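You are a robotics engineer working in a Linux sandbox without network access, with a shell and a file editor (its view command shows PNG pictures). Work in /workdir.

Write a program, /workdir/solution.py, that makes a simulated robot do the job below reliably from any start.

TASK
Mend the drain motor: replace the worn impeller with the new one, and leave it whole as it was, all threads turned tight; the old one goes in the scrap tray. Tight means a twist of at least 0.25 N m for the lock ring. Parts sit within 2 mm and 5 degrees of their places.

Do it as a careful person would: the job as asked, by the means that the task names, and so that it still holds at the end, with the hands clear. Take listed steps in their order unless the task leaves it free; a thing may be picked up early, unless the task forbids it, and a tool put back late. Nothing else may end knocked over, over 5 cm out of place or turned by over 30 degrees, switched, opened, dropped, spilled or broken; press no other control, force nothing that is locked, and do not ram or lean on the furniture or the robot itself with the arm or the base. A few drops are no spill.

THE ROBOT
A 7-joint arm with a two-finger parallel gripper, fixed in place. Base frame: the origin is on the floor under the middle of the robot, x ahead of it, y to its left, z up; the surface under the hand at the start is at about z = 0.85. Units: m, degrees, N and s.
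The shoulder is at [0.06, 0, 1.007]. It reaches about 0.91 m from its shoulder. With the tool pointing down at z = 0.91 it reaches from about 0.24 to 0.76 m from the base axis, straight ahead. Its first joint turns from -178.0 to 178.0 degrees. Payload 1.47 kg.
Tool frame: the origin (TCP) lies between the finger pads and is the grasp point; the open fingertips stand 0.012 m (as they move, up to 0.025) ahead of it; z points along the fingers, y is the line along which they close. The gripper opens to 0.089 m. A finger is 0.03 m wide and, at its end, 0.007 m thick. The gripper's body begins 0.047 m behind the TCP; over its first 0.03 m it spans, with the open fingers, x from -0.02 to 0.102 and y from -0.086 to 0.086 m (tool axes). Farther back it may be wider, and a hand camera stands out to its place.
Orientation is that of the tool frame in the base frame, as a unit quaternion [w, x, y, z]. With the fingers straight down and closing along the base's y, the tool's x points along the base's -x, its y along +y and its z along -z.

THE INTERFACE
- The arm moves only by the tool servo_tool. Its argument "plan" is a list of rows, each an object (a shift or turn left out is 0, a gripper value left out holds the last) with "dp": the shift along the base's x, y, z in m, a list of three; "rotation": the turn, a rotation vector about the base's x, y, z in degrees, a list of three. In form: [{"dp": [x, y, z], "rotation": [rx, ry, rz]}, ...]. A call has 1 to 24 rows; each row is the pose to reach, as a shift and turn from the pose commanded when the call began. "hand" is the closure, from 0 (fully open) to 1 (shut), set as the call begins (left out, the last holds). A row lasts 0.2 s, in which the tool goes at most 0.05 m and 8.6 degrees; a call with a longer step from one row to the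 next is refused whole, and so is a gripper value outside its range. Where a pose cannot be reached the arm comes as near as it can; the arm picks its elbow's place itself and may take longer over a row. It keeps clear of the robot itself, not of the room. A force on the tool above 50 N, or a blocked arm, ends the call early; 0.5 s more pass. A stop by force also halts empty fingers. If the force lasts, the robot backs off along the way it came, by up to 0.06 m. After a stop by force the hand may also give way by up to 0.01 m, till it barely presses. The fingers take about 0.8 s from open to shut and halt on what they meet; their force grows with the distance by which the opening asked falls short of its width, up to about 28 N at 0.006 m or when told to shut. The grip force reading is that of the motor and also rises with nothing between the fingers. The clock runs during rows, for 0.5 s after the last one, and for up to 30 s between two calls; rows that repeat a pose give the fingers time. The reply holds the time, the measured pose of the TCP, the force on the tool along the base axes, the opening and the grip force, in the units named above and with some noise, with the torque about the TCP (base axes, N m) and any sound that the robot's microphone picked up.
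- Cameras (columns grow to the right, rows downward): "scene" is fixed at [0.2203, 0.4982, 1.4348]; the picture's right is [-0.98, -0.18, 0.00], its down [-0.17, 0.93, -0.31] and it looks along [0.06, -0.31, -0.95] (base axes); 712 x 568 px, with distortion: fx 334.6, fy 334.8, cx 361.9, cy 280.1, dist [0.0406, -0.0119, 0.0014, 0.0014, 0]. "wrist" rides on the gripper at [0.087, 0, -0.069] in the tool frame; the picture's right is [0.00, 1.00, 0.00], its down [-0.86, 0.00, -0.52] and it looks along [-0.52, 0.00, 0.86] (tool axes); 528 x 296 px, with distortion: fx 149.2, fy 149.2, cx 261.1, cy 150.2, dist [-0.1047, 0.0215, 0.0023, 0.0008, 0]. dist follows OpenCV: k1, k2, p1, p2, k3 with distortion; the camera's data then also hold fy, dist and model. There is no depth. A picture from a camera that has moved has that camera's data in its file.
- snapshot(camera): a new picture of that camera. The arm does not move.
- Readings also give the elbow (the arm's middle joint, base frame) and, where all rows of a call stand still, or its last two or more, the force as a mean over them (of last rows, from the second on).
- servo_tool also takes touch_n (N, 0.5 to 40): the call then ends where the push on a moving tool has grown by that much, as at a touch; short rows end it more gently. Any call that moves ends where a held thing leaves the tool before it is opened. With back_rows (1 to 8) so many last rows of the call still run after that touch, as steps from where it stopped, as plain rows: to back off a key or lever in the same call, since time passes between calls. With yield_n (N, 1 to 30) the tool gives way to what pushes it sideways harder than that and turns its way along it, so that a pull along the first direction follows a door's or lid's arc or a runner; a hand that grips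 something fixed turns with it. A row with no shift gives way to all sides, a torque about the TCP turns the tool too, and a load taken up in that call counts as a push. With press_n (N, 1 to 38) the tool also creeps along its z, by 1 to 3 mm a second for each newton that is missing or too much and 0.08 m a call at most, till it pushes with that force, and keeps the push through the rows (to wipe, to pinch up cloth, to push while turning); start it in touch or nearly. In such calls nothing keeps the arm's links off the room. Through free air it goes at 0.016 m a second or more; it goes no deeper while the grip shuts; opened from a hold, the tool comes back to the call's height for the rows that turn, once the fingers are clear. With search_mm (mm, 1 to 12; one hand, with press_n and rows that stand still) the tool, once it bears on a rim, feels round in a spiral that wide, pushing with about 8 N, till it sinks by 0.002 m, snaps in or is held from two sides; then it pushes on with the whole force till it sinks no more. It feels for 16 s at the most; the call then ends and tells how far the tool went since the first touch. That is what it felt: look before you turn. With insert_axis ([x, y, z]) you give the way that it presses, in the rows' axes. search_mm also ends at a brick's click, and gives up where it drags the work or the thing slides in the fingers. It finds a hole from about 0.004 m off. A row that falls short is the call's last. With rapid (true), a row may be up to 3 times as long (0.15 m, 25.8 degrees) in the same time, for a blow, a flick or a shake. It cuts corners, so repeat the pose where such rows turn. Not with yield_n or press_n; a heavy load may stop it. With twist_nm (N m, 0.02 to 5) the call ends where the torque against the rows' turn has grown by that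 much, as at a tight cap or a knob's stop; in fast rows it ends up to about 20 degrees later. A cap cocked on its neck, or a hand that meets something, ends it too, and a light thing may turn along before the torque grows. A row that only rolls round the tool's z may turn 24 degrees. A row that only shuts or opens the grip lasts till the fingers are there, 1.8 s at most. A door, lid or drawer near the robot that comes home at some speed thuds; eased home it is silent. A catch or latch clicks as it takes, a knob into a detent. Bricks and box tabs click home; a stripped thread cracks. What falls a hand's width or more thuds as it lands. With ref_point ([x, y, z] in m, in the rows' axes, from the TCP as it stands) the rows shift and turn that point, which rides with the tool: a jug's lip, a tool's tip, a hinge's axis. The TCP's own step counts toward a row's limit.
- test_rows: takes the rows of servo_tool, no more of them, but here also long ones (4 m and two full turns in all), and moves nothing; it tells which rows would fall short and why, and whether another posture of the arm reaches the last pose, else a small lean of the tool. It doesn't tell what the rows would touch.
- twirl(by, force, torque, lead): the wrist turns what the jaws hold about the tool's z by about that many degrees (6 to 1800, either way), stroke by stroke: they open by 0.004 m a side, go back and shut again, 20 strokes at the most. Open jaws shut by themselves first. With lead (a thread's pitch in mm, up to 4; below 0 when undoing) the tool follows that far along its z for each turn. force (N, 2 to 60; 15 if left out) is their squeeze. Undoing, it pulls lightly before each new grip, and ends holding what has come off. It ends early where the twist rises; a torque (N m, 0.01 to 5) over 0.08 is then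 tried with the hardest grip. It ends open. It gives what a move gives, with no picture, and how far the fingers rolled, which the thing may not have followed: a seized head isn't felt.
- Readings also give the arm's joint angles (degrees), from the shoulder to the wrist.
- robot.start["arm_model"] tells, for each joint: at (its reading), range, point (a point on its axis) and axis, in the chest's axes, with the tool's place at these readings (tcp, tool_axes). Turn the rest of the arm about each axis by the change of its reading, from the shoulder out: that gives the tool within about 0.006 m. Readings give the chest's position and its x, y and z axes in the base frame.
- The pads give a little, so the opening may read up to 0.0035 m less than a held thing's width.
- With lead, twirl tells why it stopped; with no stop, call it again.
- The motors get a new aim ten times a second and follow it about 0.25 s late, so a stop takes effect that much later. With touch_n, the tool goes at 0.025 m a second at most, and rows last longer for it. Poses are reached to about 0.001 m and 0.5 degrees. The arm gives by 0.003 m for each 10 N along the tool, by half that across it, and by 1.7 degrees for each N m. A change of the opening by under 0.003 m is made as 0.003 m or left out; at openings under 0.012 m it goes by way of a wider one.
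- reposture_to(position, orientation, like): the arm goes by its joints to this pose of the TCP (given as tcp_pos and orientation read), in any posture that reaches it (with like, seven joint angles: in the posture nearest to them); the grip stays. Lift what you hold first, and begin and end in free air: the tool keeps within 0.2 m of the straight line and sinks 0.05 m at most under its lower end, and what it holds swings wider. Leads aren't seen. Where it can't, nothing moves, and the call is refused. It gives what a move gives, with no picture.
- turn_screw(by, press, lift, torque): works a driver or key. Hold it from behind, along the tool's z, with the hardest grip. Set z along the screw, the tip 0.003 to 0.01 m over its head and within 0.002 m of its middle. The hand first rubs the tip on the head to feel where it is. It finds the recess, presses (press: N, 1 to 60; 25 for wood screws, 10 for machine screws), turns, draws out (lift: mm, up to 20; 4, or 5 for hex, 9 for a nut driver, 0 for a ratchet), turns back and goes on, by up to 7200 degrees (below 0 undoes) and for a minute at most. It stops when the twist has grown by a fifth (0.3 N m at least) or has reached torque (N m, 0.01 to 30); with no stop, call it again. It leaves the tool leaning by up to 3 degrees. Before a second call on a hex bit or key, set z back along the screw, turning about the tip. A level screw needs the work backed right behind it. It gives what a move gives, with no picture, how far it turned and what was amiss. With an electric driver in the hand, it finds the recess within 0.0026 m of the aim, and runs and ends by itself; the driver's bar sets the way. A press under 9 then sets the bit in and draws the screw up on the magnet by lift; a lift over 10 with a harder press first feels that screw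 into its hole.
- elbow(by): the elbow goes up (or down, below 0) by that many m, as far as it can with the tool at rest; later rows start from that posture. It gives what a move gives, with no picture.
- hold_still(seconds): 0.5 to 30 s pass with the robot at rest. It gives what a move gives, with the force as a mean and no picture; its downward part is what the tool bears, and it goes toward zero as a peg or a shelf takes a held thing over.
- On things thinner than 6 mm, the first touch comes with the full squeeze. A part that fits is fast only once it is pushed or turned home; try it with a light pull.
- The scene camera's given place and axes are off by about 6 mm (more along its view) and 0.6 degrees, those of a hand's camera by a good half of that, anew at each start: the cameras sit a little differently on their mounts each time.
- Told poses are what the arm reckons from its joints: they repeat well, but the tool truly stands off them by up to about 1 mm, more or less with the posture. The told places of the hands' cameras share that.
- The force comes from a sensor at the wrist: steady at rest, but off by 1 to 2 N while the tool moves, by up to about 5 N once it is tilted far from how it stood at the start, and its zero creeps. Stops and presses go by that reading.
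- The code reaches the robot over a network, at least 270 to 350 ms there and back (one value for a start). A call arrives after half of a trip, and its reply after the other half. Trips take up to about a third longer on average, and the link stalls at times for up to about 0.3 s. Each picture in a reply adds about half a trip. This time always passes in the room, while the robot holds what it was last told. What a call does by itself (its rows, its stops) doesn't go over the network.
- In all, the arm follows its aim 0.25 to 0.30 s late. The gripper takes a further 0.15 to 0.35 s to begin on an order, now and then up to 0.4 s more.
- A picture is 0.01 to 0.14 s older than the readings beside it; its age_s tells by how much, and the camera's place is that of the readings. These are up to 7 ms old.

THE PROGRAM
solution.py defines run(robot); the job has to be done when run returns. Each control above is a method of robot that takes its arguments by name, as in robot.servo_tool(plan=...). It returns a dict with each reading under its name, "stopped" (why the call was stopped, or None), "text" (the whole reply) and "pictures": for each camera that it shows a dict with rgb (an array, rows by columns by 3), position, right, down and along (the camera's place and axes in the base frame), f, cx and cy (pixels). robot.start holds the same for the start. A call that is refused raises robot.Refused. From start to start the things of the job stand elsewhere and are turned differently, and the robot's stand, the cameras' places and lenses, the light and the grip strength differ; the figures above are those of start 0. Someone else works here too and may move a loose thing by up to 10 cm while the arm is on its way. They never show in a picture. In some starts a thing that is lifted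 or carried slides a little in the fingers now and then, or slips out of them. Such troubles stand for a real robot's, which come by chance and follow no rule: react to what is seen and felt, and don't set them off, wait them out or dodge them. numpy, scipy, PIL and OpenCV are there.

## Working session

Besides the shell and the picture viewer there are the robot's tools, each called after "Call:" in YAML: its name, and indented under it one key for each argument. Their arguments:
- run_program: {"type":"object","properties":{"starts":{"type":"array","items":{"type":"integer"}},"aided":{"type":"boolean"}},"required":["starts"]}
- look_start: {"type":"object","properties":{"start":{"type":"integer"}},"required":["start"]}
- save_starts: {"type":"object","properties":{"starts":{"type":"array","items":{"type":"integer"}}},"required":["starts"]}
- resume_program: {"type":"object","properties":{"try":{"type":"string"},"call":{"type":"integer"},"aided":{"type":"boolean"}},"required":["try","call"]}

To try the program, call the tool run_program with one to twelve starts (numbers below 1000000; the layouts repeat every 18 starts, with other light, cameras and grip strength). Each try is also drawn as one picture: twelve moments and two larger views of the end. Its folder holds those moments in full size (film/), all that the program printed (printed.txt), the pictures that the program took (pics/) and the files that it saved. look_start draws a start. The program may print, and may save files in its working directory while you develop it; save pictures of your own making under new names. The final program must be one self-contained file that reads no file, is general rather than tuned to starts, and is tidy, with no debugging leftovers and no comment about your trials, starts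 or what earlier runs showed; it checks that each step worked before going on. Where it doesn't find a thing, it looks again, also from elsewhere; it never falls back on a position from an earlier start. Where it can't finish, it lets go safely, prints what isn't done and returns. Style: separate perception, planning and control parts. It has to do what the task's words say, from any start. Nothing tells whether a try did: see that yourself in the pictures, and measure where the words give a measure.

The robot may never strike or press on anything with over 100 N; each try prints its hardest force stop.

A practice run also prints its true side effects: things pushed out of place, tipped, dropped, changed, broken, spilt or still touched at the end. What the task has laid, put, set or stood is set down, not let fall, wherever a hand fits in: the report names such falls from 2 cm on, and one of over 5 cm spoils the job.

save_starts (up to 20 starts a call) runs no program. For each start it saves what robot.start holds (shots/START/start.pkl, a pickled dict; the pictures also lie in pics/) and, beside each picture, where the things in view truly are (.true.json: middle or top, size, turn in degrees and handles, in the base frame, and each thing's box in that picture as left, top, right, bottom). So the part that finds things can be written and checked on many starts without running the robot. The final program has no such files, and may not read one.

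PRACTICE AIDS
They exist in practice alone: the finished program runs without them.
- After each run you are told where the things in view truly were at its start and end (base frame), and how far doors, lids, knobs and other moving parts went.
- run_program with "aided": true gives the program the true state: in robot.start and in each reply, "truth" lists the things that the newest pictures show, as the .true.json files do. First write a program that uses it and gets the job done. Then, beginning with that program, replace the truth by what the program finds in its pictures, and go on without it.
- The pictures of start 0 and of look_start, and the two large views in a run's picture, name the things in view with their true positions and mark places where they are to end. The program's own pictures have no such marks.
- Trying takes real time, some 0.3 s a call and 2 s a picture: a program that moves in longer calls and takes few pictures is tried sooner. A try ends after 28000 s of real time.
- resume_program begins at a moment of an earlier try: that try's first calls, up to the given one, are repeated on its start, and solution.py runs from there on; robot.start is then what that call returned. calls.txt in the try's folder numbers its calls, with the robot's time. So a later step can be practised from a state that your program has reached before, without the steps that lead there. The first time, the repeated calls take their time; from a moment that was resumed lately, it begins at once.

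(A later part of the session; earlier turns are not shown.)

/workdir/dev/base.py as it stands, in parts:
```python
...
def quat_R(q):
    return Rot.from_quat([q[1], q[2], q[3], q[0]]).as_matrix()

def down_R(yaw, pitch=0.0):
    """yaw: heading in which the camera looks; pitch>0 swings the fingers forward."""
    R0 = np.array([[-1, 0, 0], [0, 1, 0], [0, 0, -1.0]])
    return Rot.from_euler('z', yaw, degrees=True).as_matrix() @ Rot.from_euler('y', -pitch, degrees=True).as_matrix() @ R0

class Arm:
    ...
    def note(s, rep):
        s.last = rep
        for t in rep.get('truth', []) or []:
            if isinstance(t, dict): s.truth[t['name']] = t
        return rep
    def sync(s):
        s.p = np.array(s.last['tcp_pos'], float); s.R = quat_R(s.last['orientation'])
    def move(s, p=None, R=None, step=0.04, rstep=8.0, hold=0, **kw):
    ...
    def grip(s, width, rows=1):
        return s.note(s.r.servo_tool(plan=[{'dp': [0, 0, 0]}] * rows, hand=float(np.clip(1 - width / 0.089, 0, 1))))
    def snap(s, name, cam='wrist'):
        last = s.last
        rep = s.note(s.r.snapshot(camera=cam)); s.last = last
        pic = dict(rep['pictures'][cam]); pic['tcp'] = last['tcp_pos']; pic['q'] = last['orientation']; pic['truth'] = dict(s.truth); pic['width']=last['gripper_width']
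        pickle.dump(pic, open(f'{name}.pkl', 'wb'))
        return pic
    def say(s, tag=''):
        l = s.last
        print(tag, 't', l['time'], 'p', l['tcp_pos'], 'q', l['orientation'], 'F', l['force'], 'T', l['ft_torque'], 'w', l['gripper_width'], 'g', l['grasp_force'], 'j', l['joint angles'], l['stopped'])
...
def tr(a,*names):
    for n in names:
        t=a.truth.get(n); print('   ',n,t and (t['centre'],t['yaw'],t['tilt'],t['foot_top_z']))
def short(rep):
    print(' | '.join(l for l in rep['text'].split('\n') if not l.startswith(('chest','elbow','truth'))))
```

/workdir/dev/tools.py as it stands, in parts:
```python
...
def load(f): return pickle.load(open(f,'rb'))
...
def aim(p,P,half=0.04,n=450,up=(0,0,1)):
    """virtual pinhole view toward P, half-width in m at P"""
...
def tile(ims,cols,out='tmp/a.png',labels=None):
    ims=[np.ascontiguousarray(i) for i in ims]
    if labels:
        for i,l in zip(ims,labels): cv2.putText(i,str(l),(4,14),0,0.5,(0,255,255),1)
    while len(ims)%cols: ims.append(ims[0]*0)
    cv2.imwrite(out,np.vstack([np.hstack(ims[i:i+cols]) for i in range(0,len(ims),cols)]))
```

```bash
cd /workdir; grep -v -e ^chest -e ^elbow -e "^joint" -e ^orient -e ^force -e ^ft_ -e ^grip -e ^grasp runs/009_start0/printed.txt | sed 's/| joint angles[^|]*|//; s/joints allow[^|]*//' | cut -c1-420 | head -24
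```

```text
time: 288.4 | tcp_pos: [0.4287, 0.4687, 0.9655] | orientation: [-0.001, 0.172, 0.985, 0.006] | force: [-0.7, 2.6, 7.5] | mean force: [-0.75, 1.75, 7.78] | ft_torque: [0.1, 0.1, -0.03] | gripper_width: 0.0 | grasp_force: 22.5  | the tool went since the first touch: [0.0013, -0.003, -0.0001]
    new impeller ([0.454, 0.347, 0.876], -135.0, 0, [0.861, 0.892])
    drain motor body ([0.419, 0.478, 0.901], -62.0, 0, [0.861, 0.941])
SHORT 0.007598684096605242 0.672586992046461 time: 292.0
tcp_pos: [0.4285, 0.466, 0.9884]
    new impeller ([0.454, 0.347, 0.876], -135.0, 0, [0.861, 0.892])
    drain motor body ([0.419, 0.478, 0.901], -62.0, 0, [0.861, 0.941])
time: 300.7 | tcp_pos: [0.263, 0.6579, 0.9077] | orientation: [0.001, 0.174, 0.985, -0.005] | force: [-0.3, -0.1, 0.2] | mean force: [-0.12, -0.2, 0.23] | ft_torque: [0.01, -0.05, -0.01] | gripper_width: 0.0248 | grasp_force: 28.0  
    pump cover ([0.262, 0.657, 0.936], -62.0, 0, [0.914, 0.957])
    pump cover ([0.419, 0.478, 0.985], -62.0, 0, [0.964, 1.007])
STOP stopped in row 10: the force on the tool changed by as much as was asked; the commanded pose now lies on the row's line, as far along as the tool got
time: 310.5 | tcp_pos: [0.4195, 0.4784, 0.9776] | orientation: [0.001, 0.174, 0.985, -0.005] | force: [-0.2, 0.1, 0.9] | ft_torque: [-0.04, -0.03, -0.01] | gripper_width: 0.0248 | grasp_force: 27.8  | stopped in row 10: the force on the tool changed by as much as was asked; the commanded pose now lies on the row's line, as far along as the tool got
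    pump cover ([0.419, 0.478, 0.953], -62.0, 0, [0.931, 0.974])
time: 312.6 | tcp_pos: [0.4196, 0.4787, 0.9775] | orientation: [0.002, 0.174, 0.985, -0.004] | force: [-1.2, -1.6, 7.6] | mean force: [-1.06, -1.3, 5.95] | ft_torque: [-0.13, 0.07, 0.0] | gripper_width: 0.0248 | grasp_force: 28.0  
    pump cover ([0.419, 0.479, 0.952], -62.0, 0, [0.931, 0.974])
SHORT 0.0057775427302617565 0.12005559309883962 time: 316.6
tcp_pos: [0.4191, 0.4779, 1.0118]
    pump cover ([0.419, 0.479, 0.952], -62.0, 0, [0.931, 0.974])
time: 324.8 | tcp_pos: [0.3007, 0.6009, 0.8855] | orientation: [0.0, 0.174, 0.985, -0.001] | force: [-0.3, -0.2, 0.3] | mean force: [-0.25, -0.05, 0.36] | ft_torque: [0.02, -0.05, -0.01] | gripper_width: 0.0537 | grasp_force: 27.8  
    lock ring ([0.299, 0.601, 0.995], 115.0, 0, [0.986, 1.003])
STOP stopped in row 6: the force on the tool changed by as much as was asked; the commanded pose now lies on the row's line, as far along as the tool got
time: 332.5 | tcp_pos: [0.42, 0.4782, 0.9587] | orientation: [0.0, 0.174, 0.985, -0.003] | force: [0.6, 0.1, -2.0] | ft_torque: [-0.13, -0.06, -0.03] | gripper_width: 0.0537 | grasp_force: 27.9  | stopped in row 6: the force on the tool changed by as much as was asked; the commanded pose now lies on the row's line, as far along as the tool got
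    lock ring ([0.419, 0.478, 0.943], 115.0, 0, [0.934, 0.952])
```

```bash
cd /workdir; tail -2 runs/009_start0/calls.txt; cat > dev/e7.py <<'E'
def run(robot):
    a = Arm(robot)
    a.say(); tr(a,'lock ring')
    for k in range(3):
        rep=a.note(robot.twirl(by=1200, force=28, torque=0.35, lead=3)); short(rep); a.sync()
        a.snap(f't{k}'); tr(a,'lock ring','pump cover','drain motor body')
        if 'stopped' in rep['text']: break
    a.grip(0.0)
    for k in range(8):
        rep=a.note(robot.servo_tool(plan=[{'rotation':[0,0,-1.0]}]*3)); short(rep); a.snap('x'); tr(a,'lock ring','drain motor body')
E
cat dev/base.py dev/e7.py > solution.py
```

```text
169 332.5 s servo_tool
170 332.8 s snapshot
```

Call:
resume_program:
  try: "009_start0"
  call: 170
  aided: true

```text
start 0: the program ran to its end; ended at 425 s after 19 calls; force stops 0; side effects: dp ring is still touched; picture: runs/010_start0/film.png
truly, at the start (base frame, m): drain motor body middle [0.419, 0.479, 0.901], turned -62.0 degrees; new impeller middle [0.454, 0.348, 0.876], turned -135.0 degrees; pump cover middle [0.419, 0.479, 0.952], turned -62.0 degrees; lock ring middle [0.419, 0.479, 0.935], turned -62.0 degrees; worn impeller middle [0.419, 0.479, 0.938], turned -62.0 degrees; scrap top [0.576, 0.342, 0.865], turned -44.0 degrees; drain motor board middle [0.409, 0.502, 0.855], turned -44.0 degrees; scrap tray middle [0.576, 0.342, 0.872], turned -44.0 degrees; leaflet middle [0.436, 0.719, 0.997], turned -45.0 degrees
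truly, at the end (base frame, m): drain motor body middle [0.419, 0.479, 0.901], turned -73.0 degrees; new impeller middle [0.454, 0.347, 0.876], turned -135.0 degrees; pump cover middle [0.419, 0.479, 0.952], turned -75.0 degrees; lock ring middle [0.419, 0.479, 0.935], turned -179.0 degrees; worn impeller middle [0.581, 0.336, 0.88], turned -62.0 degrees; scrap top [0.576, 0.341, 0.865], turned -44.0 degrees; drain motor board middle [0.409, 0.502, 0.855], turned -44.0 degrees; scrap tray middle [0.576, 0.341, 0.872], turned -44.0 degrees; leaflet middle [0.436, 0.719, 0.997], turned -45.0 degrees; press ram middle [0.686, 0.587, 0.998], slid to -0.0 (shut 0.0, open 0.052); laundry brush middle [0.127, 0.735, 0.871], turned -35.0 degrees; ultrasonic timer middle [0.829, 0.384, 0.896], turned to 0.0 degrees (shut 0.0, open 270.0)
truly, parts that move: press ram slides from 0 (shut) to 52 (open) mm: -0 at the start, -0 to -0 on the way, -0 at the end; ultrasonic timer turns from 0 (shut) to 270 (open) degrees: 0 at the start, 0 to 0 on the way, 0 at the end
4])
    drain motor body ([0.419, 0.479, 0.901], -73.0, 0, [0.861, 0.941])
time: 416.3 | tcp_pos: [0.4193, 0.4789, 0.9529] | orientation: [0.001, 0.91, 0.416, -0.006] | force: [-0.2, -0.6, 0.4] | mean force: [0.02, -0.17, 0.24] | ft_torque: [0.08, 0.02, 0.38] | gripper_width: 0.054 | grasp_force: 27.5 | joint angles: [39.3, 27.4, 17.9, 83.7, -8.4, 70.9, 9.0] | joints allow a turn about the tool's z of: [170.0, -200.0]
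    lock ring ([0.419, 0.479, 0.935], -177.0, 0, [0.927, 0.944])
    drain motor body ([0.419, 0.479, 0.901], -73.0, 0, [0.861, 0.941])
time: 418.2 | tcp_pos: [0.4194, 0.4789, 0.9529] | orientation: [0.001, 0.912, 0.409, -0.006] | force: [0.1, -0.2, -0.2] | mean force: [0.1, -0.28, 0.13] | ft_torque: [-0.06, -0.19, 0.53] | gripper_width: 0.0537 | grasp_force: 28.1 | joint angles: [39.4, 27.4, 17.8, 83.7, -8.3, 70.9, 9.8] | joints allow a turn about the tool's z of: [170.0, -200.0]
    lock ring ([0.419, 0.479, 0.935], -177.0, 0, [0.927, 0.944])
    drain motor body ([0.419, 0.479, 0.901], -73.0, 0, [0.861, 0.941])
time: 420.1 | tcp_pos: [0.4194, 0.4789, 0.9529] | orientation: [0.0, 0.916, 0.402, -0.006] | force: [-0.4, -0.1, 0.0] | mean force: [0.2, -0.48, 0.14] | ft_torque: [-0.01, -0.19, 0.7] | gripper_width: 0.0537 | grasp_force: 26.8 | joint angles: [39.5, 27.3, 17.6, 83.8, -8.2, 70.8, 10.7] | joints allow a turn about the tool's z of: [170.0, -200.0]
    lock ring ([0.419, 0.479, 0.935], -178.0, 0, [0.927, 0.944])
    drain motor body ([0.419, 0.479, 0.901], -73.0, 0, [0.861, 0.941])
time: 422.0 | tcp_pos: [0.4193, 0.4789, 0.9529] | orientation: [0.0, 0.919, 0.394, -0.005] | force: [0.5, -1.0, 0.1] | mean force: [0.12, -0.58, 0.05] | ft_torque: [0.16, -0.05, 0.45] | gripper_width: 0.0537 | grasp_force: 27.3 | joint angles: [39.6, 27.3, 17.5, 83.9, -8.1, 70.7, 11.5] | joints allow a turn about the tool's z of: [170.0, -200.0]
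    lock ring ([0.419, 0.479, 0.935], -179.0, 0, [0.927, 0.944])
    drain motor body ([0.419, 0.479, 0.901], -73.0, 0, [0.861, 0.941])
time: 423.9 | tcp_pos: [0.4193, 0.4788, 0.9529] | orientation: [-0.001, 0.922, 0.388, -0.005] | force: [-0.2, 0.0, -0.1] | mean force: [0.09, -0.58, 0.0] | ft_torque: [-0.05, -0.11, 0.83] | gripper_width: 0.0537 | grasp_force: 27.3 | joint angles: [39.6, 27.2, 17.4, 84.0, -8.0, 70.5, 12.3] | joints allow a turn about the tool's z of: [170.0, -200.0]
    lock ring ([0.419, 0.479, 0.935], -179.0, 0, [0.927, 0.944])
    drain motor body ([0.419, 0.479, 0.901], -73.0, 0, [0.861, 0.941])
```

```bash
cd /workdir; cat > dev/pp.sh <<'E'
#!/bin/bash
grep -v -e ^chest -e ^elbow -e "^joint" -e ^orient -e ^force -e ^ft_ -e ^grip -e ^grasp $1/printed.txt | sed 's/| joint angles[^|]*|//; s/joints allow[^|]*//; s/; the commanded pose now lies.*//' | cut -c1-420
E
chmod +x dev/pp.sh; dev/pp.sh runs/010_start0
```

```text
 t 332.8 p [0.4202, 0.478, 0.9587] q [0.0, 0.174, 0.985, -0.003] F [0.8, -0.5, -2.5] T [-0.07, -0.04, -0.03] w 0.0537 g 27.4 j [34.3, 27.7, 24.6, 83.6, -11.9, 71.5, -99.7] None
    lock ring ([0.419, 0.478, 0.943], 115.0, 0, [0.934, 0.952])
time: 406.4 | tcp_pos: [0.4193, 0.4788, 0.9528] | orientation: [0.001, 0.898, 0.44, -0.006] | force: [-0.1, 0.0, 0.0] | mean force: [-0.4, 0.12, -0.01] | ft_torque: [0.0, -0.01, 0.0] | gripper_width: 0.0672 | grasp_force: 0.1  fingers rolled: 999.0 | strokes: 8 | stopped: the twist at the wrist rose to the torque asked for
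    lock ring ([0.419, 0.479, 0.935], -174.0, 0, [0.927, 0.944])
    pump cover ([0.419, 0.479, 0.952], -74.0, 0, [0.931, 0.974])
    drain motor body ([0.419, 0.479, 0.901], -73.0, 0, [0.861, 0.941])
time: 410.4 | tcp_pos: [0.4193, 0.4788, 0.9529] | orientation: [0.001, 0.898, 0.439, -0.006] | force: [-0.1, 0.2, 0.0] | mean force: [-0.12, 0.04, 0.02] | ft_torque: [-0.04, -0.06, 0.22] | gripper_width: 0.054 | grasp_force: 28.3  
    lock ring ([0.419, 0.479, 0.935], -174.0, 0, [0.927, 0.944])
    drain motor body ([0.419, 0.479, 0.901], -73.0, 0, [0.861, 0.941])
time: 412.4 | tcp_pos: [0.4193, 0.4788, 0.9529] | orientation: [0.001, 0.903, 0.431, -0.006] | force: [0.1, 0.0, 0.1] | mean force: [-0.09, -0.17, 0.16] | ft_torque: [0.02, 0.01, 0.31] | gripper_width: 0.054 | grasp_force: 27.6  
    lock ring ([0.419, 0.479, 0.935], -175.0, 0, [0.927, 0.944])
    drain motor body ([0.419, 0.479, 0.901], -73.0, 0, [0.861, 0.941])
time: 414.3 | tcp_pos: [0.4193, 0.4789, 0.9529] | orientation: [0.001, 0.906, 0.423, -0.006] | force: [0.0, -0.3, 0.0] | mean force: [-0.05, -0.3, 0.11] | ft_torque: [-0.07, 0.0, 0.39] | gripper_width: 0.054 | grasp_force: 27.6  
    lock ring ([0.419, 0.479, 0.935], -176.0, 0, [0.927, 0.944])
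    drain motor body ([0.419, 0.479, 0.901], -73.0, 0, [0.861, 0.941])
time: 416.3 | tcp_pos: [0.4193, 0.4789, 0.9529] | orientation: [0.001, 0.91, 0.416, -0.006] | force: [-0.2, -0.6, 0.4] | mean force: [0.02, -0.17, 0.24] | ft_torque: [0.08, 0.02, 0.38] | gripper_width: 0.054 | grasp_force: 27.5  
    lock ring ([0.419, 0.479, 0.935], -177.0, 0, [0.927, 0.944])
    drain motor body ([0.419, 0.479, 0.901], -73.0, 0, [0.861, 0.941])
time: 418.2 | tcp_pos: [0.4194, 0.4789, 0.9529] | orientation: [0.001, 0.912, 0.409, -0.006] | force: [0.1, -0.2, -0.2] | mean force: [0.1, -0.28, 0.13] | ft_torque: [-0.06, -0.19, 0.53] | gripper_width: 0.0537 | grasp_force: 28.1  
    lock ring ([0.419, 0.479, 0.935], -177.0, 0, [0.927, 0.944])
    drain motor body ([0.419, 0.479, 0.901], -73.0, 0, [0.861, 0.941])
time: 420.1 | tcp_pos: [0.4194, 0.4789, 0.9529] | orientation: [0.0, 0.916, 0.402, -0.006] | force: [-0.4, -0.1, 0.0] | mean force: [0.2, -0.48, 0.14] | ft_torque: [-0.01, -0.19, 0.7] | gripper_width: 0.0537 | grasp_force: 26.8  
    lock ring ([0.419, 0.479, 0.935], -178.0, 0, [0.927, 0.944])
    drain motor body ([0.419, 0.479, 0.901], -73.0, 0, [0.861, 0.941])
time: 422.0 | tcp_pos: [0.4193, 0.4789, 0.9529] | orientation: [0.0, 0.919, 0.394, -0.005] | force: [0.5, -1.0, 0.1] | mean force: [0.12, -0.58, 0.05] | ft_torque: [0.16, -0.05, 0.45] | gripper_width: 0.0537 | grasp_force: 27.3  
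    lock ring ([0.419, 0.479, 0.935], -179.0, 0, [0.927, 0.944])
    drain motor body ([0.419, 0.479, 0.901], -73.0, 0, [0.861, 0.941])
time: 423.9 | tcp_pos: [0.4193, 0.4788, 0.9529] | orientation: [-0.001, 0.922, 0.388, -0.005] | force: [-0.2, 0.0, -0.1] | mean force: [0.09, -0.58, 0.0] | ft_torque: [-0.05, -0.11, 0.83] | gripper_width: 0.0537 | grasp_force: 27.3  
    lock ring ([0.419, 0.479, 0.935], -179.0, 0, [0.927, 0.944])
    drain motor body ([0.419, 0.479, 0.901], -73.0, 0, [0.861, 0.941])
```

```bash
cd /workdir; cat > dev/e8.py <<'E'
import time
def quat_of(R):
    q=Rot.from_matrix(R).as_quat(); return [float(q[3]),*map(float,q[:3])]
def brief(rep,tag=''):
    R=quat_R(rep['orientation']); yaw=np.degrees(np.arctan2(-R[1,0],-R[0,0]))
    print(tag,'t',rep['time'],rep['tcp_pos'],'yaw %.1f'%yaw,'F',rep.get('mean force',rep['force']),'T',rep['ft_torque'],'w',rep['gripper_width'],'j',np.round(rep['joint angles']).astype(int).tolist(),(rep['stopped'] or '')[:70], [l for l in rep['text'].split('\n') if l.startswith(('sound','heard'))])
def run(robot):
    a = Arm(robot)
    m = np.array(a.truth['lock ring']['centre']); imp = np.array(a.truth['new impeller']['centre'])
    az=np.degrees(np.arctan2(m[1],m[0]-0.06))
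    P=np.array([0.06+0.45*np.cos(np.radians(az)),0.45*np.sin(np.radians(az)),1.1])
    rep=a.note(robot.reposture_to(position=P.tolist(),orientation=quat_of(down_R(-20)),like=[az,5,0,90,0,85,az+20-180])); brief(rep,'rep'); a.sync()
    a.snap('survey')
    k=0
    for yaw,z,off in [(-20,1.05,0),(25,1.0,0),(-20,0.995,0.06),(-75,1.0,0),(-110,1.02,0.0),(-20,0.96,0)]:
        o=off*np.array([np.cos(np.radians(yaw)),np.sin(np.radians(yaw))])
        a.move([*(m[:2]+o),max(z,1.0)],down_R(yaw)); brief(a.move([*(m[:2]+o),z],hold=1)); a.snap(f'cal{k}'); k+=1
    a.move([*m[:2],0.975]); a.grip(0.036); rep=a.move([*m[:2],0.955],step=0.001,touch_n=2); brief(rep,'touch'); brief(a.note(robot.hold_still(seconds=0.5)))
    a.move([*m[:2],0.975]); a.grip(0.068); 
    a.move([*m[:2],0.950],down_R(-75)); brief(a.grip(0))
    for k in range(8):
        brief(a.move(R=down_R(-75+(k+1)*1.5),hold=2)); 
    a.snap('x'); tr(a,'lock ring','drain motor body')
    z=0.950; yaw=-63; tot=12
    for k in range(10):
        d=35-yaw; z+=d/360*0.003; tot+=d
        brief(a.move([*m[:2],z],down_R(35),rstep=8.5,hold=2),f'stroke {tot}')
        a.snap(f's{k}'); tr(a,'lock ring','drain motor body')
        if tot>700:
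            rep=a.move([*m[:2],z+0.004],step=0.001,touch_n=3,hold=2); brief(rep,'pull')
            if not rep['stopped']: break
            a.move([*m[:2],z],down_R(35))
        a.grip(0.066); brief(a.move(R=down_R(-75),rstep=23,hold=1),'back'); yaw=-75; brief(a.grip(0),'grip')
E
cat dev/base.py dev/e8.py > solution.py
```

```text
(no output)
```

Call:
run_program:
  starts: [1]
  aided: true

```text
start 1: the program ran to its end; ended at 158 s after 84 calls; force stops 0; side effects: dp ring is still touched; picture: runs/011_start1/film.png
truly, at the start (base frame, m): drain motor body middle [0.423, 0.233, 0.901], turned -44.0 degrees; new impeller middle [0.357, 0.333, 0.876], turned 161.0 degrees; pump cover middle [0.423, 0.233, 0.952], turned -44.0 degrees; lock ring middle [0.423, 0.233, 0.935], turned -44.0 degrees; scrap top [0.573, 0.124, 0.865], turned -45.0 degrees; scrap tray middle [0.573, 0.124, 0.872], turned -45.0 degrees; button blank middle [0.735, -0.085, 0.859], turned -45.0 degrees
truly, at the end (base frame, m): drain motor body middle [0.422, 0.232, 0.901], turned -43.0 degrees; new impeller middle [0.356, 0.333, 0.876], turned 161.0 degrees; pump cover middle [0.422, 0.231, 0.952], turned -43.0 degrees; lock ring middle [0.421, 0.229, 0.948], turned -131.0 degrees; scrap top [0.573, 0.123, 0.865], turned -45.0 degrees; drain motor board middle [0.408, 0.286, 0.855], turned -45.0 degrees; scrap tray middle [0.573, 0.123, 0.872], turned -45.0 degrees; leaflet middle [0.436, 0.507, 0.997], turned -45.0 degrees; press ram middle [0.686, 0.375, 0.998], slid to -0.0 (shut 0.0, open 0.052); button press lever middle [0.703, 0.348, 1.142], turned to -0.0 degrees (shut 0.0, open 45.0); ultrasonic timer middle [0.829, 0.172, 0.896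], turned to 0.0 degrees (shut 0.0, open 270.0); laundry brush middle [0.127, 0.523, 0.871], turned -35.0 degrees
truly, parts that move: button press lever turns from 0 (shut) to 45 (open) degrees: -0 at the start, -0 to -0 on the way, -0 at the end; press ram slides from 0 (shut) to 52 (open) mm: -0 at the start, -0 to -0 on the way, -0 at the end; ultrasonic timer turns from 0 (shut) to 270 (open) degrees: 0 at the start, 0 to 0 on the way, 0 at the end
yaw -74.8 F [-0.7, 0.2, 0.1] T [-0.02, -0.1, -0.01] w 0.0663 j [70, -8, -35, 126, -6, 61, -68]  []
grip t 124.3 [0.4222, 0.2326, 0.9557] yaw -74.8 F [-0.73, 0.16, 0.14] T [-0.04, -0.1, -0.01] w 0.0554 j [70, -8, -35, 126, -6, 61, -68]  []
stroke 770 t 128.2 [0.4227, 0.2339, 0.9566] yaw 35.4 F [1.31, 2.54, 0.13] T [-0.04, -0.12, -0.05] w 0.0554 j [83, -10, -48, 126, -9, 61, -176]  []
    lock ring ([0.423, 0.233, 0.942], 9.0, 0, [0.933, 0.95])
    drain motor body ([0.423, 0.233, 0.901], -43.0, 0, [0.861, 0.941])
STOP stopped in row 3: the force on the tool changed by as much as was asked; the commanded pose now lies on the row's line, as far along as the tool got
pull t 130.3 [0.4226, 0.2339, 0.9566] yaw 35.5 F [0.7, 2.9, -0.7] T [-0.26, -0.33, 0.02] w 0.0554 j [83, -10, -48, 126, -9, 61, -175] stopped in row 3: the force on the tool changed by as much as was aske []
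back t 135.6 [0.4228, 0.2318, 0.9559] yaw -75.5 F [-0.2, -0.1, 0.5] T [0.01, -0.05, -0.01] w 0.0657 j [68, -8, -34, 126, -5, 60, -68]  []
grip t 137.8 [0.4224, 0.2316, 0.9562] yaw -75.3 F [-1.38, -1.43, 0.83] T [-0.15, 0.2, 0.02] w 0.0551 j [68, -8, -35, 126, -5, 60, -68]  []
stroke 880 t 141.7 [0.4233, 0.2342, 0.9572] yaw 35.2 F [2.2, 4.16, 0.03] T [-0.27, -0.39, 0.0] w 0.0551 j [83, -9, -48, 125, -8, 62, -176]  []
    lock ring ([0.422, 0.233, 0.943], 119.0, 0, [0.934, 0.951])
    drain motor body ([0.422, 0.233, 0.901], -43.0, 0, [0.861, 0.941])
STOP stopped in row 3: the force on the tool changed by as much as was asked; the commanded pose now lies on the row's line, as far along as the tool got
pull t 143.7 [0.4232, 0.2341, 0.9572] yaw 35.3 F [2.0, 2.6, 0.2] T [-0.02, -0.09, -0.02] w 0.0551 j [83, -10, -48, 125, -8, 62, -176] stopped in row 3: the force on the tool changed by as much as was aske []
back t 149.0 [0.4231, 0.2307, 0.9568] yaw -75.8 F [-0.8, -0.4, 0.1] T [0.07, -0.12, -0.01] w 0.0663 j [67, -9, -34, 127, -6, 60, -67]  []
grip t 151.3 [0.4224, 0.2305, 0.9567] yaw -75.7 F [-1.56, -1.63, 0.21] T [0.07, -0.09, -0.01] w 0.0535 j [68, -9, -34, 126, -6, 60, -67]  []
stroke 990 t 155.2 [0.4232, 0.2333, 0.9586] yaw 34.8 F [2.15, 5.66, 0.13] T [0.07, -0.09, -0.02] w 0.0535 j [84, -10, -49, 126, -8, 61, -176]  []
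    lock ring ([0.422, 0.232, 0.945], -130.0, 1, [0.936, 0.954])
    drain motor body ([0.422, 0.232, 0.901], -43.0, 0, [0.861, 0.941])
pull t 158.0 [0.4227, 0.2308, 0.9621] yaw 34.4 F [-0.04, 0.53, 0.01] T [-0.05, -0.03, -0.01] w 0.0535 j [84, -11, -49, 125, -8, 62, -175]  []
```

```bash
cd /workdir; cat runs/011_start1/printed.txt | cut -c1-250
```

```text
rep t 6.0 [0.4386, 0.2432, 1.0998] yaw -19.7 F [-0.6, -0.5, -0.1] T [0.07, -0.09, -0.01] w 0.0888 j [28, -5, 4, 101, 0, 84, -128]  []
 t 9.2 [0.4233, 0.2324, 1.0505] yaw -20.4 F [-0.09, -0.41, 0.36] T [0.07, 0.01, -0.01] w 0.0888 j [28, -10, 4, 113, 1, 76, -128]  []
 t 13.3 [0.4229, 0.2329, 1.0006] yaw 25.0 F [-0.4, -0.49, 0.32] T [0.08, -0.05, -0.01] w 0.0888 j [31, -8, 2, 121, 0, 68, -172]  []
 t 17.5 [0.4799, 0.2124, 0.9947] yaw -20.0 F [-0.6, -0.3, 0.3] T [0.06, -0.09, -0.01] w 0.0888 j [27, -1, 0, 113, 0, 68, -133]  []
 t 21.7 [0.4229, 0.2326, 1.0004] yaw -75.3 F [-0.22, -0.23, 0.13] T [0.05, -0.02, -0.01] w 0.0888 j [27, -8, 6, 121, 1, 68, -73]  []
 t 25.4 [0.4236, 0.2334, 1.02] yaw -110.4 F [-0.4, -0.19, -0.07] T [0.05, -0.06, -0.01] w 0.0888 j [24, -9, 8, 118, 1, 71, -38]  []
 t 30.9 [0.423, 0.2331, 0.9601] yaw -20.4 F [-0.3, 0.0, -0.1] T [0.0, -0.06, 0.0] w 0.0888 j [30, -7, 3, 126, 0, 61, -127]  []
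STOP stopped in row 10: the force on the tool changed by as much as was asked; the commanded pose now lies on the row's line, as far along as the tool got
touch t 37.9 [0.4235, 0.2331, 0.968] yaw -20.5 F [-0.8, -0.3, 0.7] T [0.05, -0.08, 0.0] w 0.0356 j [30, -7, 3, 124, 0, 63, -127] stopped in row 10: the force on the tool changed by as much as was ask []
 t 39.2 [0.4236, 0.2332, 0.968] yaw -20.5 F [-0.75, -0.29, 0.54] T [0.07, -0.1, -0.01] w 0.0356 j [30, -7, 3, 124, 0, 62, -127]  []
 t 46.5 [0.4231, 0.233, 0.9503] yaw -74.7 F [1.65, -0.14, -0.13] T [0.02, -0.01, 0.02] w 0.0554 j [27, -6, 6, 127, 1, 60, -73]  []
 t 48.0 [0.423, 0.233, 0.9504] yaw -73.6 F [2.62, -0.07, 0.03] T [0.01, 0.03, -0.25] w 0.0554 j [27, -6, 6, 127, 1, 60, -74]  []
 t 49.5 [0.423, 0.233, 0.9504] yaw -72.5 F [2.6, -0.22, 0.15] T [0.0, 0.01, -0.2] w 0.0554 j [27, -6, 6, 127, 1, 60, -75]  []
 t 51.1 [0.423, 0.233, 0.9504] yaw -70.8 F [2.64, -0.49, 0.2] T [0.04, 0.01, -0.15] w 0.0554 j [27, -6, 6, 127, 1, 60, -77]  []
 t 52.7 [0.423, 0.233, 0.9504] yaw -69.0 F [2.23, -0.53, 0.19] T [0.03, -0.01, -0.11] w 0.0554 j [27, -6, 6, 127, 1, 60, -79]  []
 t 54.3 [0.423, 0.2331, 0.9504] yaw -67.4 F [-0.02, -0.18, 0.35] T [-0.04, -0.09, -0.06] w 0.0554 j [27, -6, 6, 126, 1, 60, -80]  []
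 t 55.8 [0.423, 0.2331, 0.9504] yaw -66.1 F [2.0, -0.25, 0.23] T [0.01, -0.06, -0.06] w 0.0554 j [27, -6, 6, 127, 0, 60, -82]  []
 t 57.3 [0.423, 0.2331, 0.9504] yaw -64.6 F [2.04, -0.65, 0.48] T [0.01, -0.08, -0.05] w 0.0554 j [27, -6, 6, 127, 0, 60, -83]  []
 t 59.1 [0.4231, 0.2331, 0.9504] yaw -63.1 F [0.27, -0.64, 0.33] T [0.09, -0.03, -0.03] w 0.0554 j [27, -6, 5, 126, 0, 60, -85]  []
    lock ring ([0.423, 0.234, 0.936], -32.0, 0, [0.927, 0.944])
    drain motor body ([0.423, 0.234, 0.901], -43.0, 0, [0.861, 0.941])
stroke 110 t 63.7 [0.4236, 0.2347, 0.9513] yaw 35.3 F [2.27, 4.05, 0.38] T [0.09, -0.21, -0.03] w 0.0554 j [88, -10, -53, 126, -9, 60, -175]  []
    lock ring ([0.423, 0.233, 0.936], 66.0, 0, [0.928, 0.945])
    drain motor body ([0.423, 0.233, 0.901], -43.0, 0, [0.861, 0.941])
back t 68.3 [0.4228, 0.2328, 0.9504] yaw -74.7 F [-0.7, -0.3, 0.1] T [0.04, -0.11, 0.0] w 0.0657 j [72, -8, -38, 127, -6, 60, -68]  []
grip t 70.6 [0.423, 0.2329, 0.9507] yaw -74.6 F [-0.57, -0.16, 0.2] T [0.03, -0.11, 0.01] w 0.0548 j [72, -8, -38, 127, -6, 60, -68]  []
stroke 220 t 74.6 [0.4234, 0.2344, 0.9518] yaw 35.6 F [2.53, 4.84, -0.13] T [-0.04, -0.08, -0.06] w 0.0548 j [87, -11, -52, 127, -10, 60, -175]  []
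    lock ring ([0.423, 0.233, 0.937], 176.0, 0, [0.929, 0.946])
    drain motor body ([0.423, 0.233, 0.901], -43.0, 0, [0.861, 0.941])
back t 79.2 [0.4227, 0.233, 0.9518] yaw -74.9 F [-0.7, -0.2, -0.1] T [0.03, -0.1, -0.01] w 0.066 j [71, -8, -37, 127, -6, 60, -68]  []
grip t 81.5 [0.4227, 0.233, 0.9518] yaw -74.8 F [-0.77, -0.15, 0.12] T [0.07, -0.05, -0.06] w 0.0545 j [71, -8, -37, 127, -6, 60, -68]  []
stroke 330 t 85.5 [0.4229, 0.2343, 0.9527] yaw 35.6 F [1.36, 2.31, -0.14] T [0.04, -0.03, -0.05] w 0.0545 j [86, -10, -51, 126, -9, 60, -176]  []
    lock ring ([0.423, 0.233, 0.938], -73.0, 0, [0.93, 0.947])
    drain motor body ([0.423, 0.233, 0.901], -43.0, 0, [0.861, 0.941])
back t 90.0 [0.4227, 0.2329, 0.953] yaw -74.8 F [-0.3, 0.0, 0.6] T [0.0, -0.05, -0.01] w 0.0657 j [75, -8, -41, 126, -7, 60, -67]  []
grip t 92.3 [0.4224, 0.2329, 0.9532] yaw -74.7 F [-0.95, -0.4, 1.98] T [0.03, -0.06, -0.01] w 0.0554 j [75, -8, -41, 126, -7, 60, -67]  []
stroke 440 t 96.2 [0.4229, 0.2343, 0.9542] yaw 35.5 F [1.67, 3.68, 1.14] T [-0.11, -0.23, -0.05] w 0.0554 j [85, -10, -50, 126, -9, 60, -176]  []
    lock ring ([0.423, 0.233, 0.939], 37.0, 0, [0.931, 0.948])
    drain motor body ([0.423, 0.233, 0.901], -43.0, 0, [0.861, 0.941])
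back t 100.8 [0.4225, 0.2326, 0.9532] yaw -75.0 F [-0.4, 0.0, 0.1] T [0.01, -0.05, -0.01] w 0.0657 j [70, -8, -36, 126, -6, 60, -68]  []
grip t 103.1 [0.4224, 0.2327, 0.9535] yaw -74.8 F [-0.41, -0.01, 0.15] T [0.01, -0.04, -0.01] w 0.0551 j [70, -8, -36, 126, -6, 60, -68]  []
stroke 550 t 107.2 [0.423, 0.2341, 0.9545] yaw 35.3 F [1.59, 2.83, 0.3] T [-0.09, -0.04, -0.04] w 0.0551 j [84, -10, -49, 126, -9, 61, -175]  []
    lock ring ([0.423, 0.233, 0.94], 148.0, 0, [0.931, 0.949])
    drain motor body ([0.423, 0.233, 0.901], -43.0, 0, [0.861, 0.941])
back t 111.4 [0.4224, 0.2329, 0.9545] yaw -75.0 F [-0.3, 0.0, -0.1] T [0.01, -0.05, -0.01] w 0.0663 j [75, -9, -40, 126, -7, 60, -67]  []
grip t 113.7 [0.4223, 0.233, 0.9546] yaw -74.9 F [-0.36, 0.01, -0.01] T [-0.01, -0.06, -0.03] w 0.0541 j [75, -9, -40, 126, -7, 60, -67]  []
stroke 660 t 117.6 [0.4226, 0.2338, 0.9557] yaw 35.5 F [1.16, 2.83, 0.17] T [-0.05, -0.05, -0.05] w 0.0541 j [85, -10, -50, 126, -9, 61, -175]  []
    lock ring ([0.423, 0.233, 0.941], -102.0, 0, [0.932, 0.949])
    drain motor body ([0.423, 0.233, 0.901], -43.0, 0, [0.861, 0.941])
back t 122.0 [0.4221, 0.2326, 0.9555] yaw -74.8 F [-0.7, 0.2, 0.1] T [-0.02, -0.1, -0.01] w 0.0663 j [70, -8, -35, 126, -6, 61, -68]  []
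grip t 124.3 [0.4222, 0.2326, 0.9557] yaw -74.8 F [-0.73, 0.16, 0.14] T [-0.04, -0.1, -0.01] w 0.0554 j [70, -8, -35, 126, -6, 61, -68]  []
stroke 770 t 128.2 [0.4227, 0.2339, 0.9566] yaw 35.4 F [1.31, 2.54, 0.13] T [-0.04, -0.12, -0.05] w 0.0554 j [83, -10, -48, 126, -9, 61, -176]  []
    lock ring ([0.423, 0.233, 0.942], 9.0, 0, [0.933, 0.95])
    drain motor body ([0.423, 0.233, 0.901], -43.0, 0, [0.861, 0.941])
STOP stopped in row 3: the force on the tool changed by as much as was asked; the commanded pose now lies on the row's line, as far along as the tool got
pull t 130.3 [0.4226, 0.2339, 0.9566] yaw 35.5 F [0.7, 2.9, -0.7] T [-0.26, -0.33, 0.02] w 0.0554 j [83, -10, -48, 126, -9, 61, -175] stopped in row 3: the force on the tool changed by as much as was aske []
back t 135.6 [0.4228, 0.2318, 0.9559] yaw -75.5 F [-0.2, -0.1, 0.5] T [0.01, -0.05, -0.01] w 0.0657 j [68, -8, -34, 126, -5, 60, -68]  []
grip t 137.8 [0.4224, 0.2316, 0.9562] yaw -75.3 F [-1.38, -1.43, 0.83] T [-0.15, 0.2, 0.02] w 0.0551 j [68, -8, -35, 126, -5, 60, -68]  []
stroke 880 t 141.7 [0.4233, 0.2342, 0.9572] yaw 35.2 F [2.2, 4.16, 0.03] T [-0.27, -0.39, 0.0] w 0.0551 j [83, -9, -48, 125, -8, 62, -176]  []
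    lock ring ([0.422, 0.233, 0.943], 119.0, 0, [0.934, 0.951])
    drain motor body ([0.422, 0.233, 0.901], -43.0, 0, [0.861, 0.941])
STOP stopped in row 3: the force on the tool changed by as much as was asked; the commanded pose now lies on the row's line, as far along as the tool got
pull t 143.7 [0.4232, 0.2341, 0.9572] yaw 35.3 F [2.0, 2.6, 0.2] T [-0.02, -0.09, -0.02] w 0.0551 j [83, -10, -48, 125, -8, 62, -176] stopped in row 3: the force on the tool changed by as much as was aske []
back t 149.0 [0.4231, 0.2307, 0.9568] yaw -75.8 F [-0.8, -0.4, 0.1] T [0.07, -0.12, -0.01] w 0.0663 j [67, -9, -34, 127, -6, 60, -67]  []
grip t 151.3 [0.4224, 0.2305, 0.9567] yaw -75.7 F [-1.56, -1.63, 0.21] T [0.07, -0.09, -0.01] w 0.0535 j [68, -9, -34, 126, -6, 60, -67]  []
stroke 990 t 155.2 [0.4232, 0.2333, 0.9586] yaw 34.8 F [2.15, 5.66, 0.13] T [0.07, -0.09, -0.02] w 0.0535 j [84, -10, -49, 126, -8, 61, -176]  []
    lock ring ([0.422, 0.232, 0.945], -130.0, 1, [0.936, 0.954])
    drain motor body ([0.422, 0.232, 0.901], -43.0, 0, [0.861, 0.941])
pull t 158.0 [0.4227, 0.2308, 0.9621] yaw 34.4 F [-0.04, 0.53, 0.01] T [-0.05, -0.03, -0.01] w 0.0535 j [84, -11, -49, 125, -8, 62, -175]  []
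```

```bash
cd /workdir; cat > dev/geo.py <<'E'
import sys; sys.path.insert(0,'dev')
from tools import *
from scipy.spatial.transform import Rotation as Rot
from scipy.optimize import least_squares
np.set_printoptions(precision=4, suppress=True, linewidth=160)
def corrected(p,m):
    A=np.array([p['right'],p['down'],p['along']])
    q=dict(p); q['position']=p['position']+m[:3]@A
    B=Rot.from_rotvec(m[3:]).as_matrix().T@A
    q['right'],q['down'],q['along']=B
    return q
def feat(p):
    f=p['rgb'].astype(np.float32)
    return cv2.GaussianBlur(f,(0,0),0.5)
def snapedge(F,uv,n,reach):
    t=np.arange(-reach-0.5,reach+0.51,0.25)
    S=(uv[:,None]+t[None,:,None]*n[:,None]).astype(np.float32)
    V=cv2.remap(F,S[...,0],S[...,1],cv2.INTER_CUBIC)
    g=np.linalg.norm(V[:,4:]-V[:,:-4],axis=2); tt=t[2:-2]
    k=np.clip(np.argmax(g*np.exp(-(tt/reach)**2/2),1),1,len(tt)-2); i=np.arange(len(k))
    for _ in range(4):
        k=np.clip(k+(g[i,k+1]>g[i,k]).astype(int)-(g[i,k-1]>g[i,k]).astype(int),1,len(tt)-2)
    a,b,c=g[i,k-1],g[i,k],g[i,k+1]
    off=tt[k]+0.25*np.clip(0.5*(a-c)/np.minimum(a-2*b+c,-1e-6),-1,1)
    return off,b
def circ(c,r,z,ph): return np.stack([c[0]+r*np.cos(ph),c[1]+r*np.sin(ph),z+0*ph],1)
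E
python3 - <<'E'
import sys; sys.path.insert(0,'dev')
from geo import *
pics=[load(f'runs/011_start1/cal{k}.pkl') for k in range(6)]
ims=[aim(p,[0.423,0.233,0.945],0.045,600) for p in pics]
tile(ims,3)
E
```

```text
(no output)
```

View /workdir/tmp/a.png

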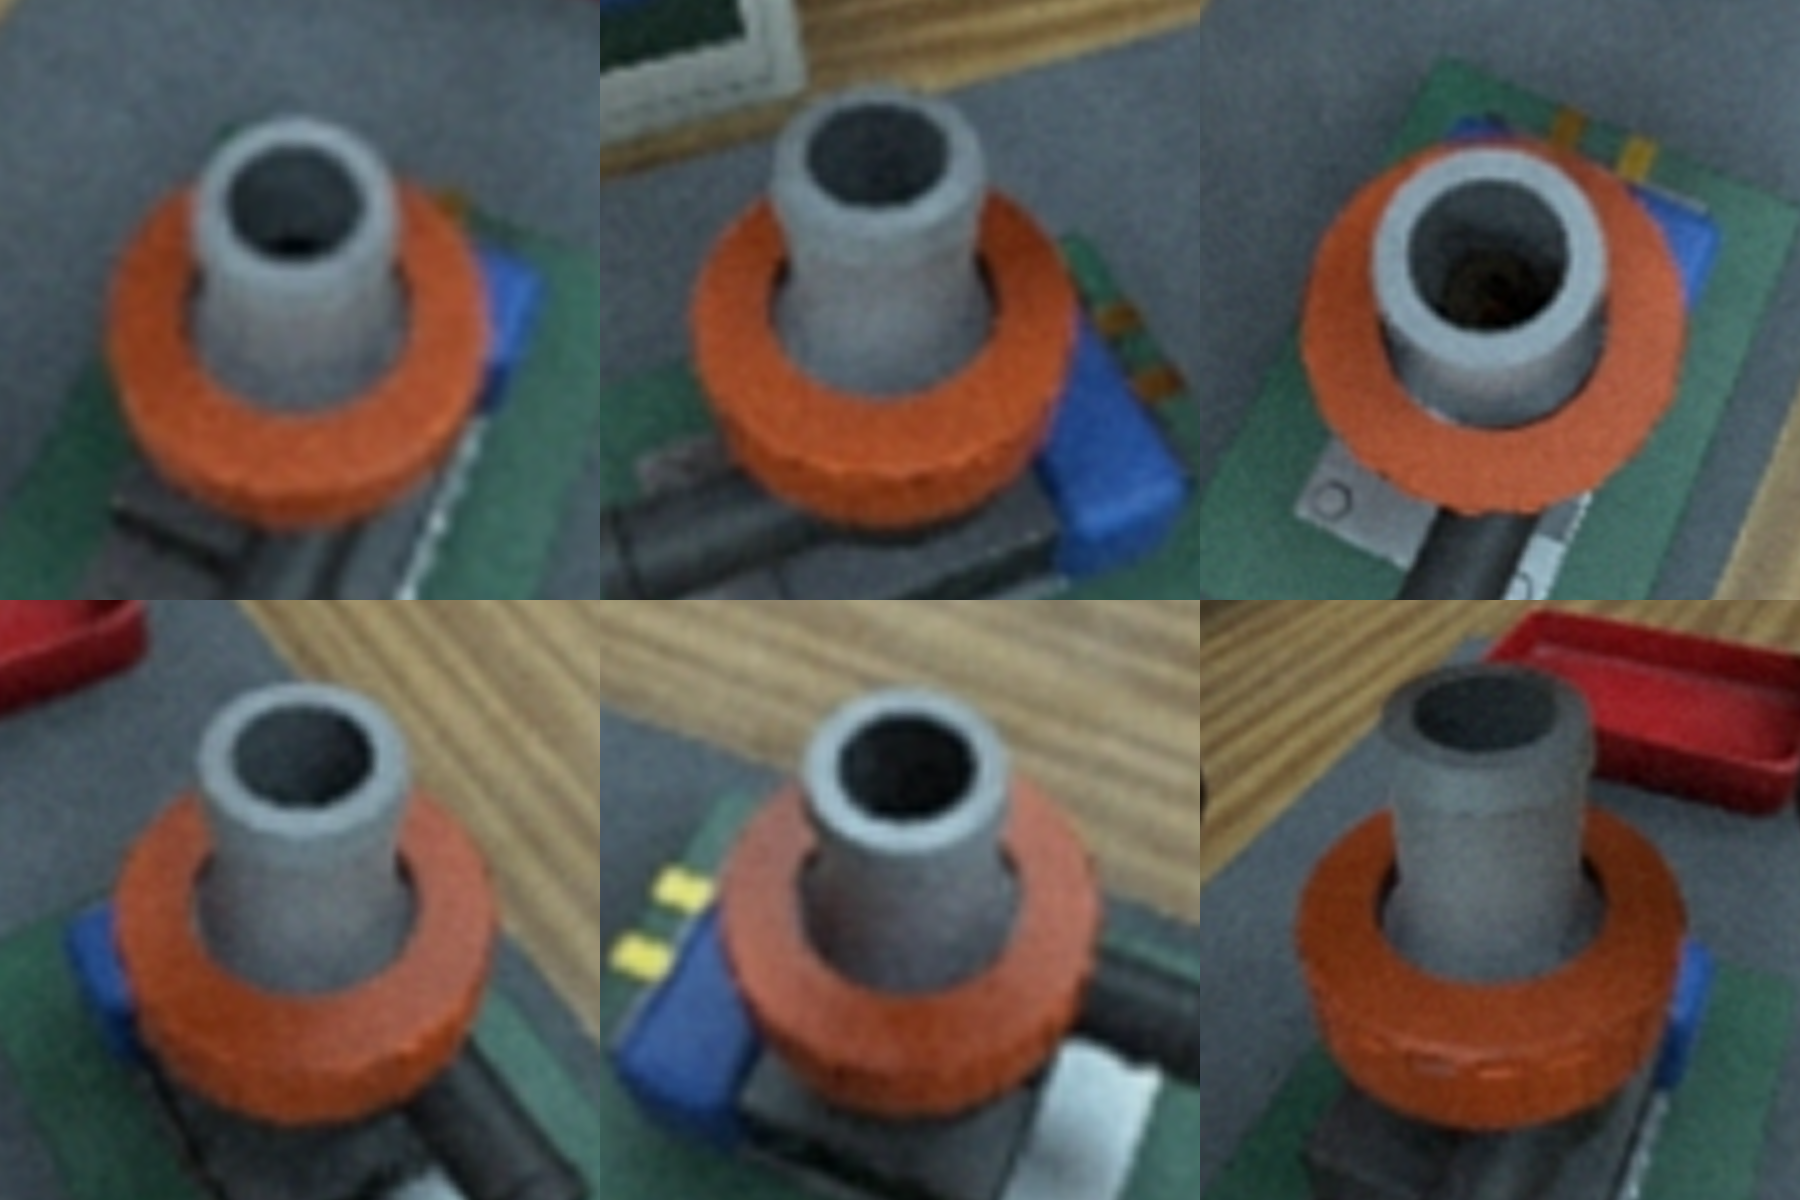

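```bash
cd /workdir; cat >> dev/base.py <<'E'
def quat_of(R):
    q=Rot.from_matrix(R).as_quat(); return [float(q[3]),*map(float,q[:3])]
def brief(rep,tag=''):
    R=quat_R(rep['orientation']); yaw=np.degrees(np.arctan2(-R[1,0],-R[0,0]))
    print(tag,'t',rep['time'],rep['tcp_pos'],'yaw %.1f'%yaw,'F',rep.get('mean force',rep['force']),'T',rep['ft_torque'],'w',rep['gripper_width'],'j',np.round(rep['joint angles']).astype(int).tolist(),(rep['stopped'] or '')[:60], [l for l in rep['text'].split('\n') if l.startswith(('sound','heard','the tool went'))])
E
cat > dev/e9.py <<'E'
def hd(y): return np.array([np.cos(np.radians(y)),np.sin(np.radians(y))])
def run(robot):
    a = Arm(robot)
    m = np.array(a.truth['lock ring']['centre'])[:2]
    az=np.degrees(np.arctan2(m[1],m[0]-0.06)); Y=az-55
    P=np.array([0.06+0.45*np.cos(np.radians(az)),0.45*np.sin(np.radians(az)),1.1])
    rep=a.note(robot.reposture_to(position=P.tolist(),orientation=quat_of(down_R(Y)),like=[az,5,0,90,0,85,az-Y-180])); a.sync()
    a.snap('survey')
    def views(name,c,z,L):
        for k,(dy,dz,off) in enumerate(L):
            p=c+off*hd(Y+dy)
            a.move([*p,max(z+dz,0.995)],down_R(Y+dy)); a.move([*p,z+dz],hold=1); a.snap(f'{name}{k}')
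            a.move([*p,max(z+dz,0.995)])
    L=[(40,0.02,0),(0,0.03,0.06),(-60,0.02,0),(0,-0.01,0)]
    views('cal',m,0.975,L)
    def C(n): return np.array(a.truth[n]['centre'])[:2]
    views('new',C('new impeller'),0.90,[(40,0.03,0),(0,0.05,0.06),(-50,0.03,0),(0,0.02,0)])
    a.move([*m,1.0],down_R(Y)); a.grip(0.07); a.move([*m,0.9495]); a.grip(0)
    for k in range(3):
        rep=a.note(robot.twirl(by=-1400, force=28, torque=1.0, lead=-3)); a.sync()
        if 'come off' in rep['text']: break
    a.move(a.p+[0,0,0.05],step=0.02); a.snap('ringheld'); a.move(R=down_R(Y))
    s1=m-0.16*hd(45)+0.07*hd(135); s2=m-0.16*hd(45)-0.02*hd(135)
    a.move([*s1,a.p[2]]); a.move([*s1,0.882]); a.snap('ringheld2'); brief(a.move([*s1,0.86],step=0.002,touch_n=3),'ring down'); a.grip(0.075); a.move(a.p+[0,0,0.03])
    views('ring',C('lock ring'),0.88,[(40,0.02,0),(0,0.03,0.06),(-50,0.02,0)])
    a.move([*m,1.02],down_R(Y)); views('covon',m,0.975,L[:3])
    a.move([*m,1.0],down_R(Y)); a.grip(0.045); a.move([*m,0.978],hold=1); a.grip(0); a.move([*m,1.02],step=0.02); a.snap('covheld')
    a.move([*s2,a.p[2]]); a.move([*s2,0.905]); a.snap('covheld2'); brief(a.move([*s2,0.88],step=0.002,touch_n=3),'cover down'); a.grip(0.075); a.move(a.p+[0,0,0.03])
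    views('cov',C('pump cover'),0.90,[(40,0.02,0),(0,0.03,0.06),(-50,0.02,0)])
    views('wornon',m,0.955,L[:3])
    a.move([*m,1.0],down_R(Y)); a.grip(0.035); a.move([*m,0.965],hold=1); a.grip(0); a.snap('worngrip'); a.move([*m,1.0],step=0.02); a.snap('wornheld')
    t=np.array(a.truth['scrap']['top'])[:2]
    a.move([*t,1.0]); a.move([*t,0.915]); brief(a.move([*t,0.89],step=0.002,touch_n=3),'worn down'); a.grip(0.035); a.move(a.p+[0,0,0.03]); a.grip(0.089); a.snap('worntray')
    a.move([*t,1.0]); views('shaft',m,0.94,L[:3])
    tr(a,'new impeller','worn impeller','pump cover','lock ring','drain motor body')
    if a.truth['new impeller']['tilt']>5: return
    n=C('new impeller')
    a.move([*n,1.0],down_R(Y)); a.grip(0.035); a.move([*n,0.903],hold=1); a.grip(0); a.snap('newgrip'); a.move([*n,1.0]); a.move([*m,1.0]); a.snap('newheld'); tr(a,'new impeller')
    for dx,dy in [(0,0),(0.8,0),(1.6,0),(-0.8,0),(-1.6,0),(0,0.8),(0,1.6),(0,-0.8),(0,-1.6)]:
        p=m+np.array([dx,dy])/1000
        a.move([*p,0.987],down_R(Y),hold=2); brief(a.move([*p,0.96],step=0.002,touch_n=4),f'try {dx} {dy}')
        a.move([a.p[0],a.p[1],0.987])
    p=m+[0.0025,0]
    a.move([*p,0.987],down_R(Y),hold=2); brief(a.move([*p,0.96],step=0.002,touch_n=3),f'off')
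    rep=a.note(robot.servo_tool(plan=[{'dp':[0,0,0]}]*4,press_n=8,search_mm=4)); short(rep); a.sync(); a.snap('newin'); tr(a,'new impeller','drain motor body')
    brief(a.move(a.p+[0,0,0.002],hold=2)); brief(a.grip(0.035))
E
cat dev/base.py dev/e9.py > solution.py
```

```text
(no output)
```

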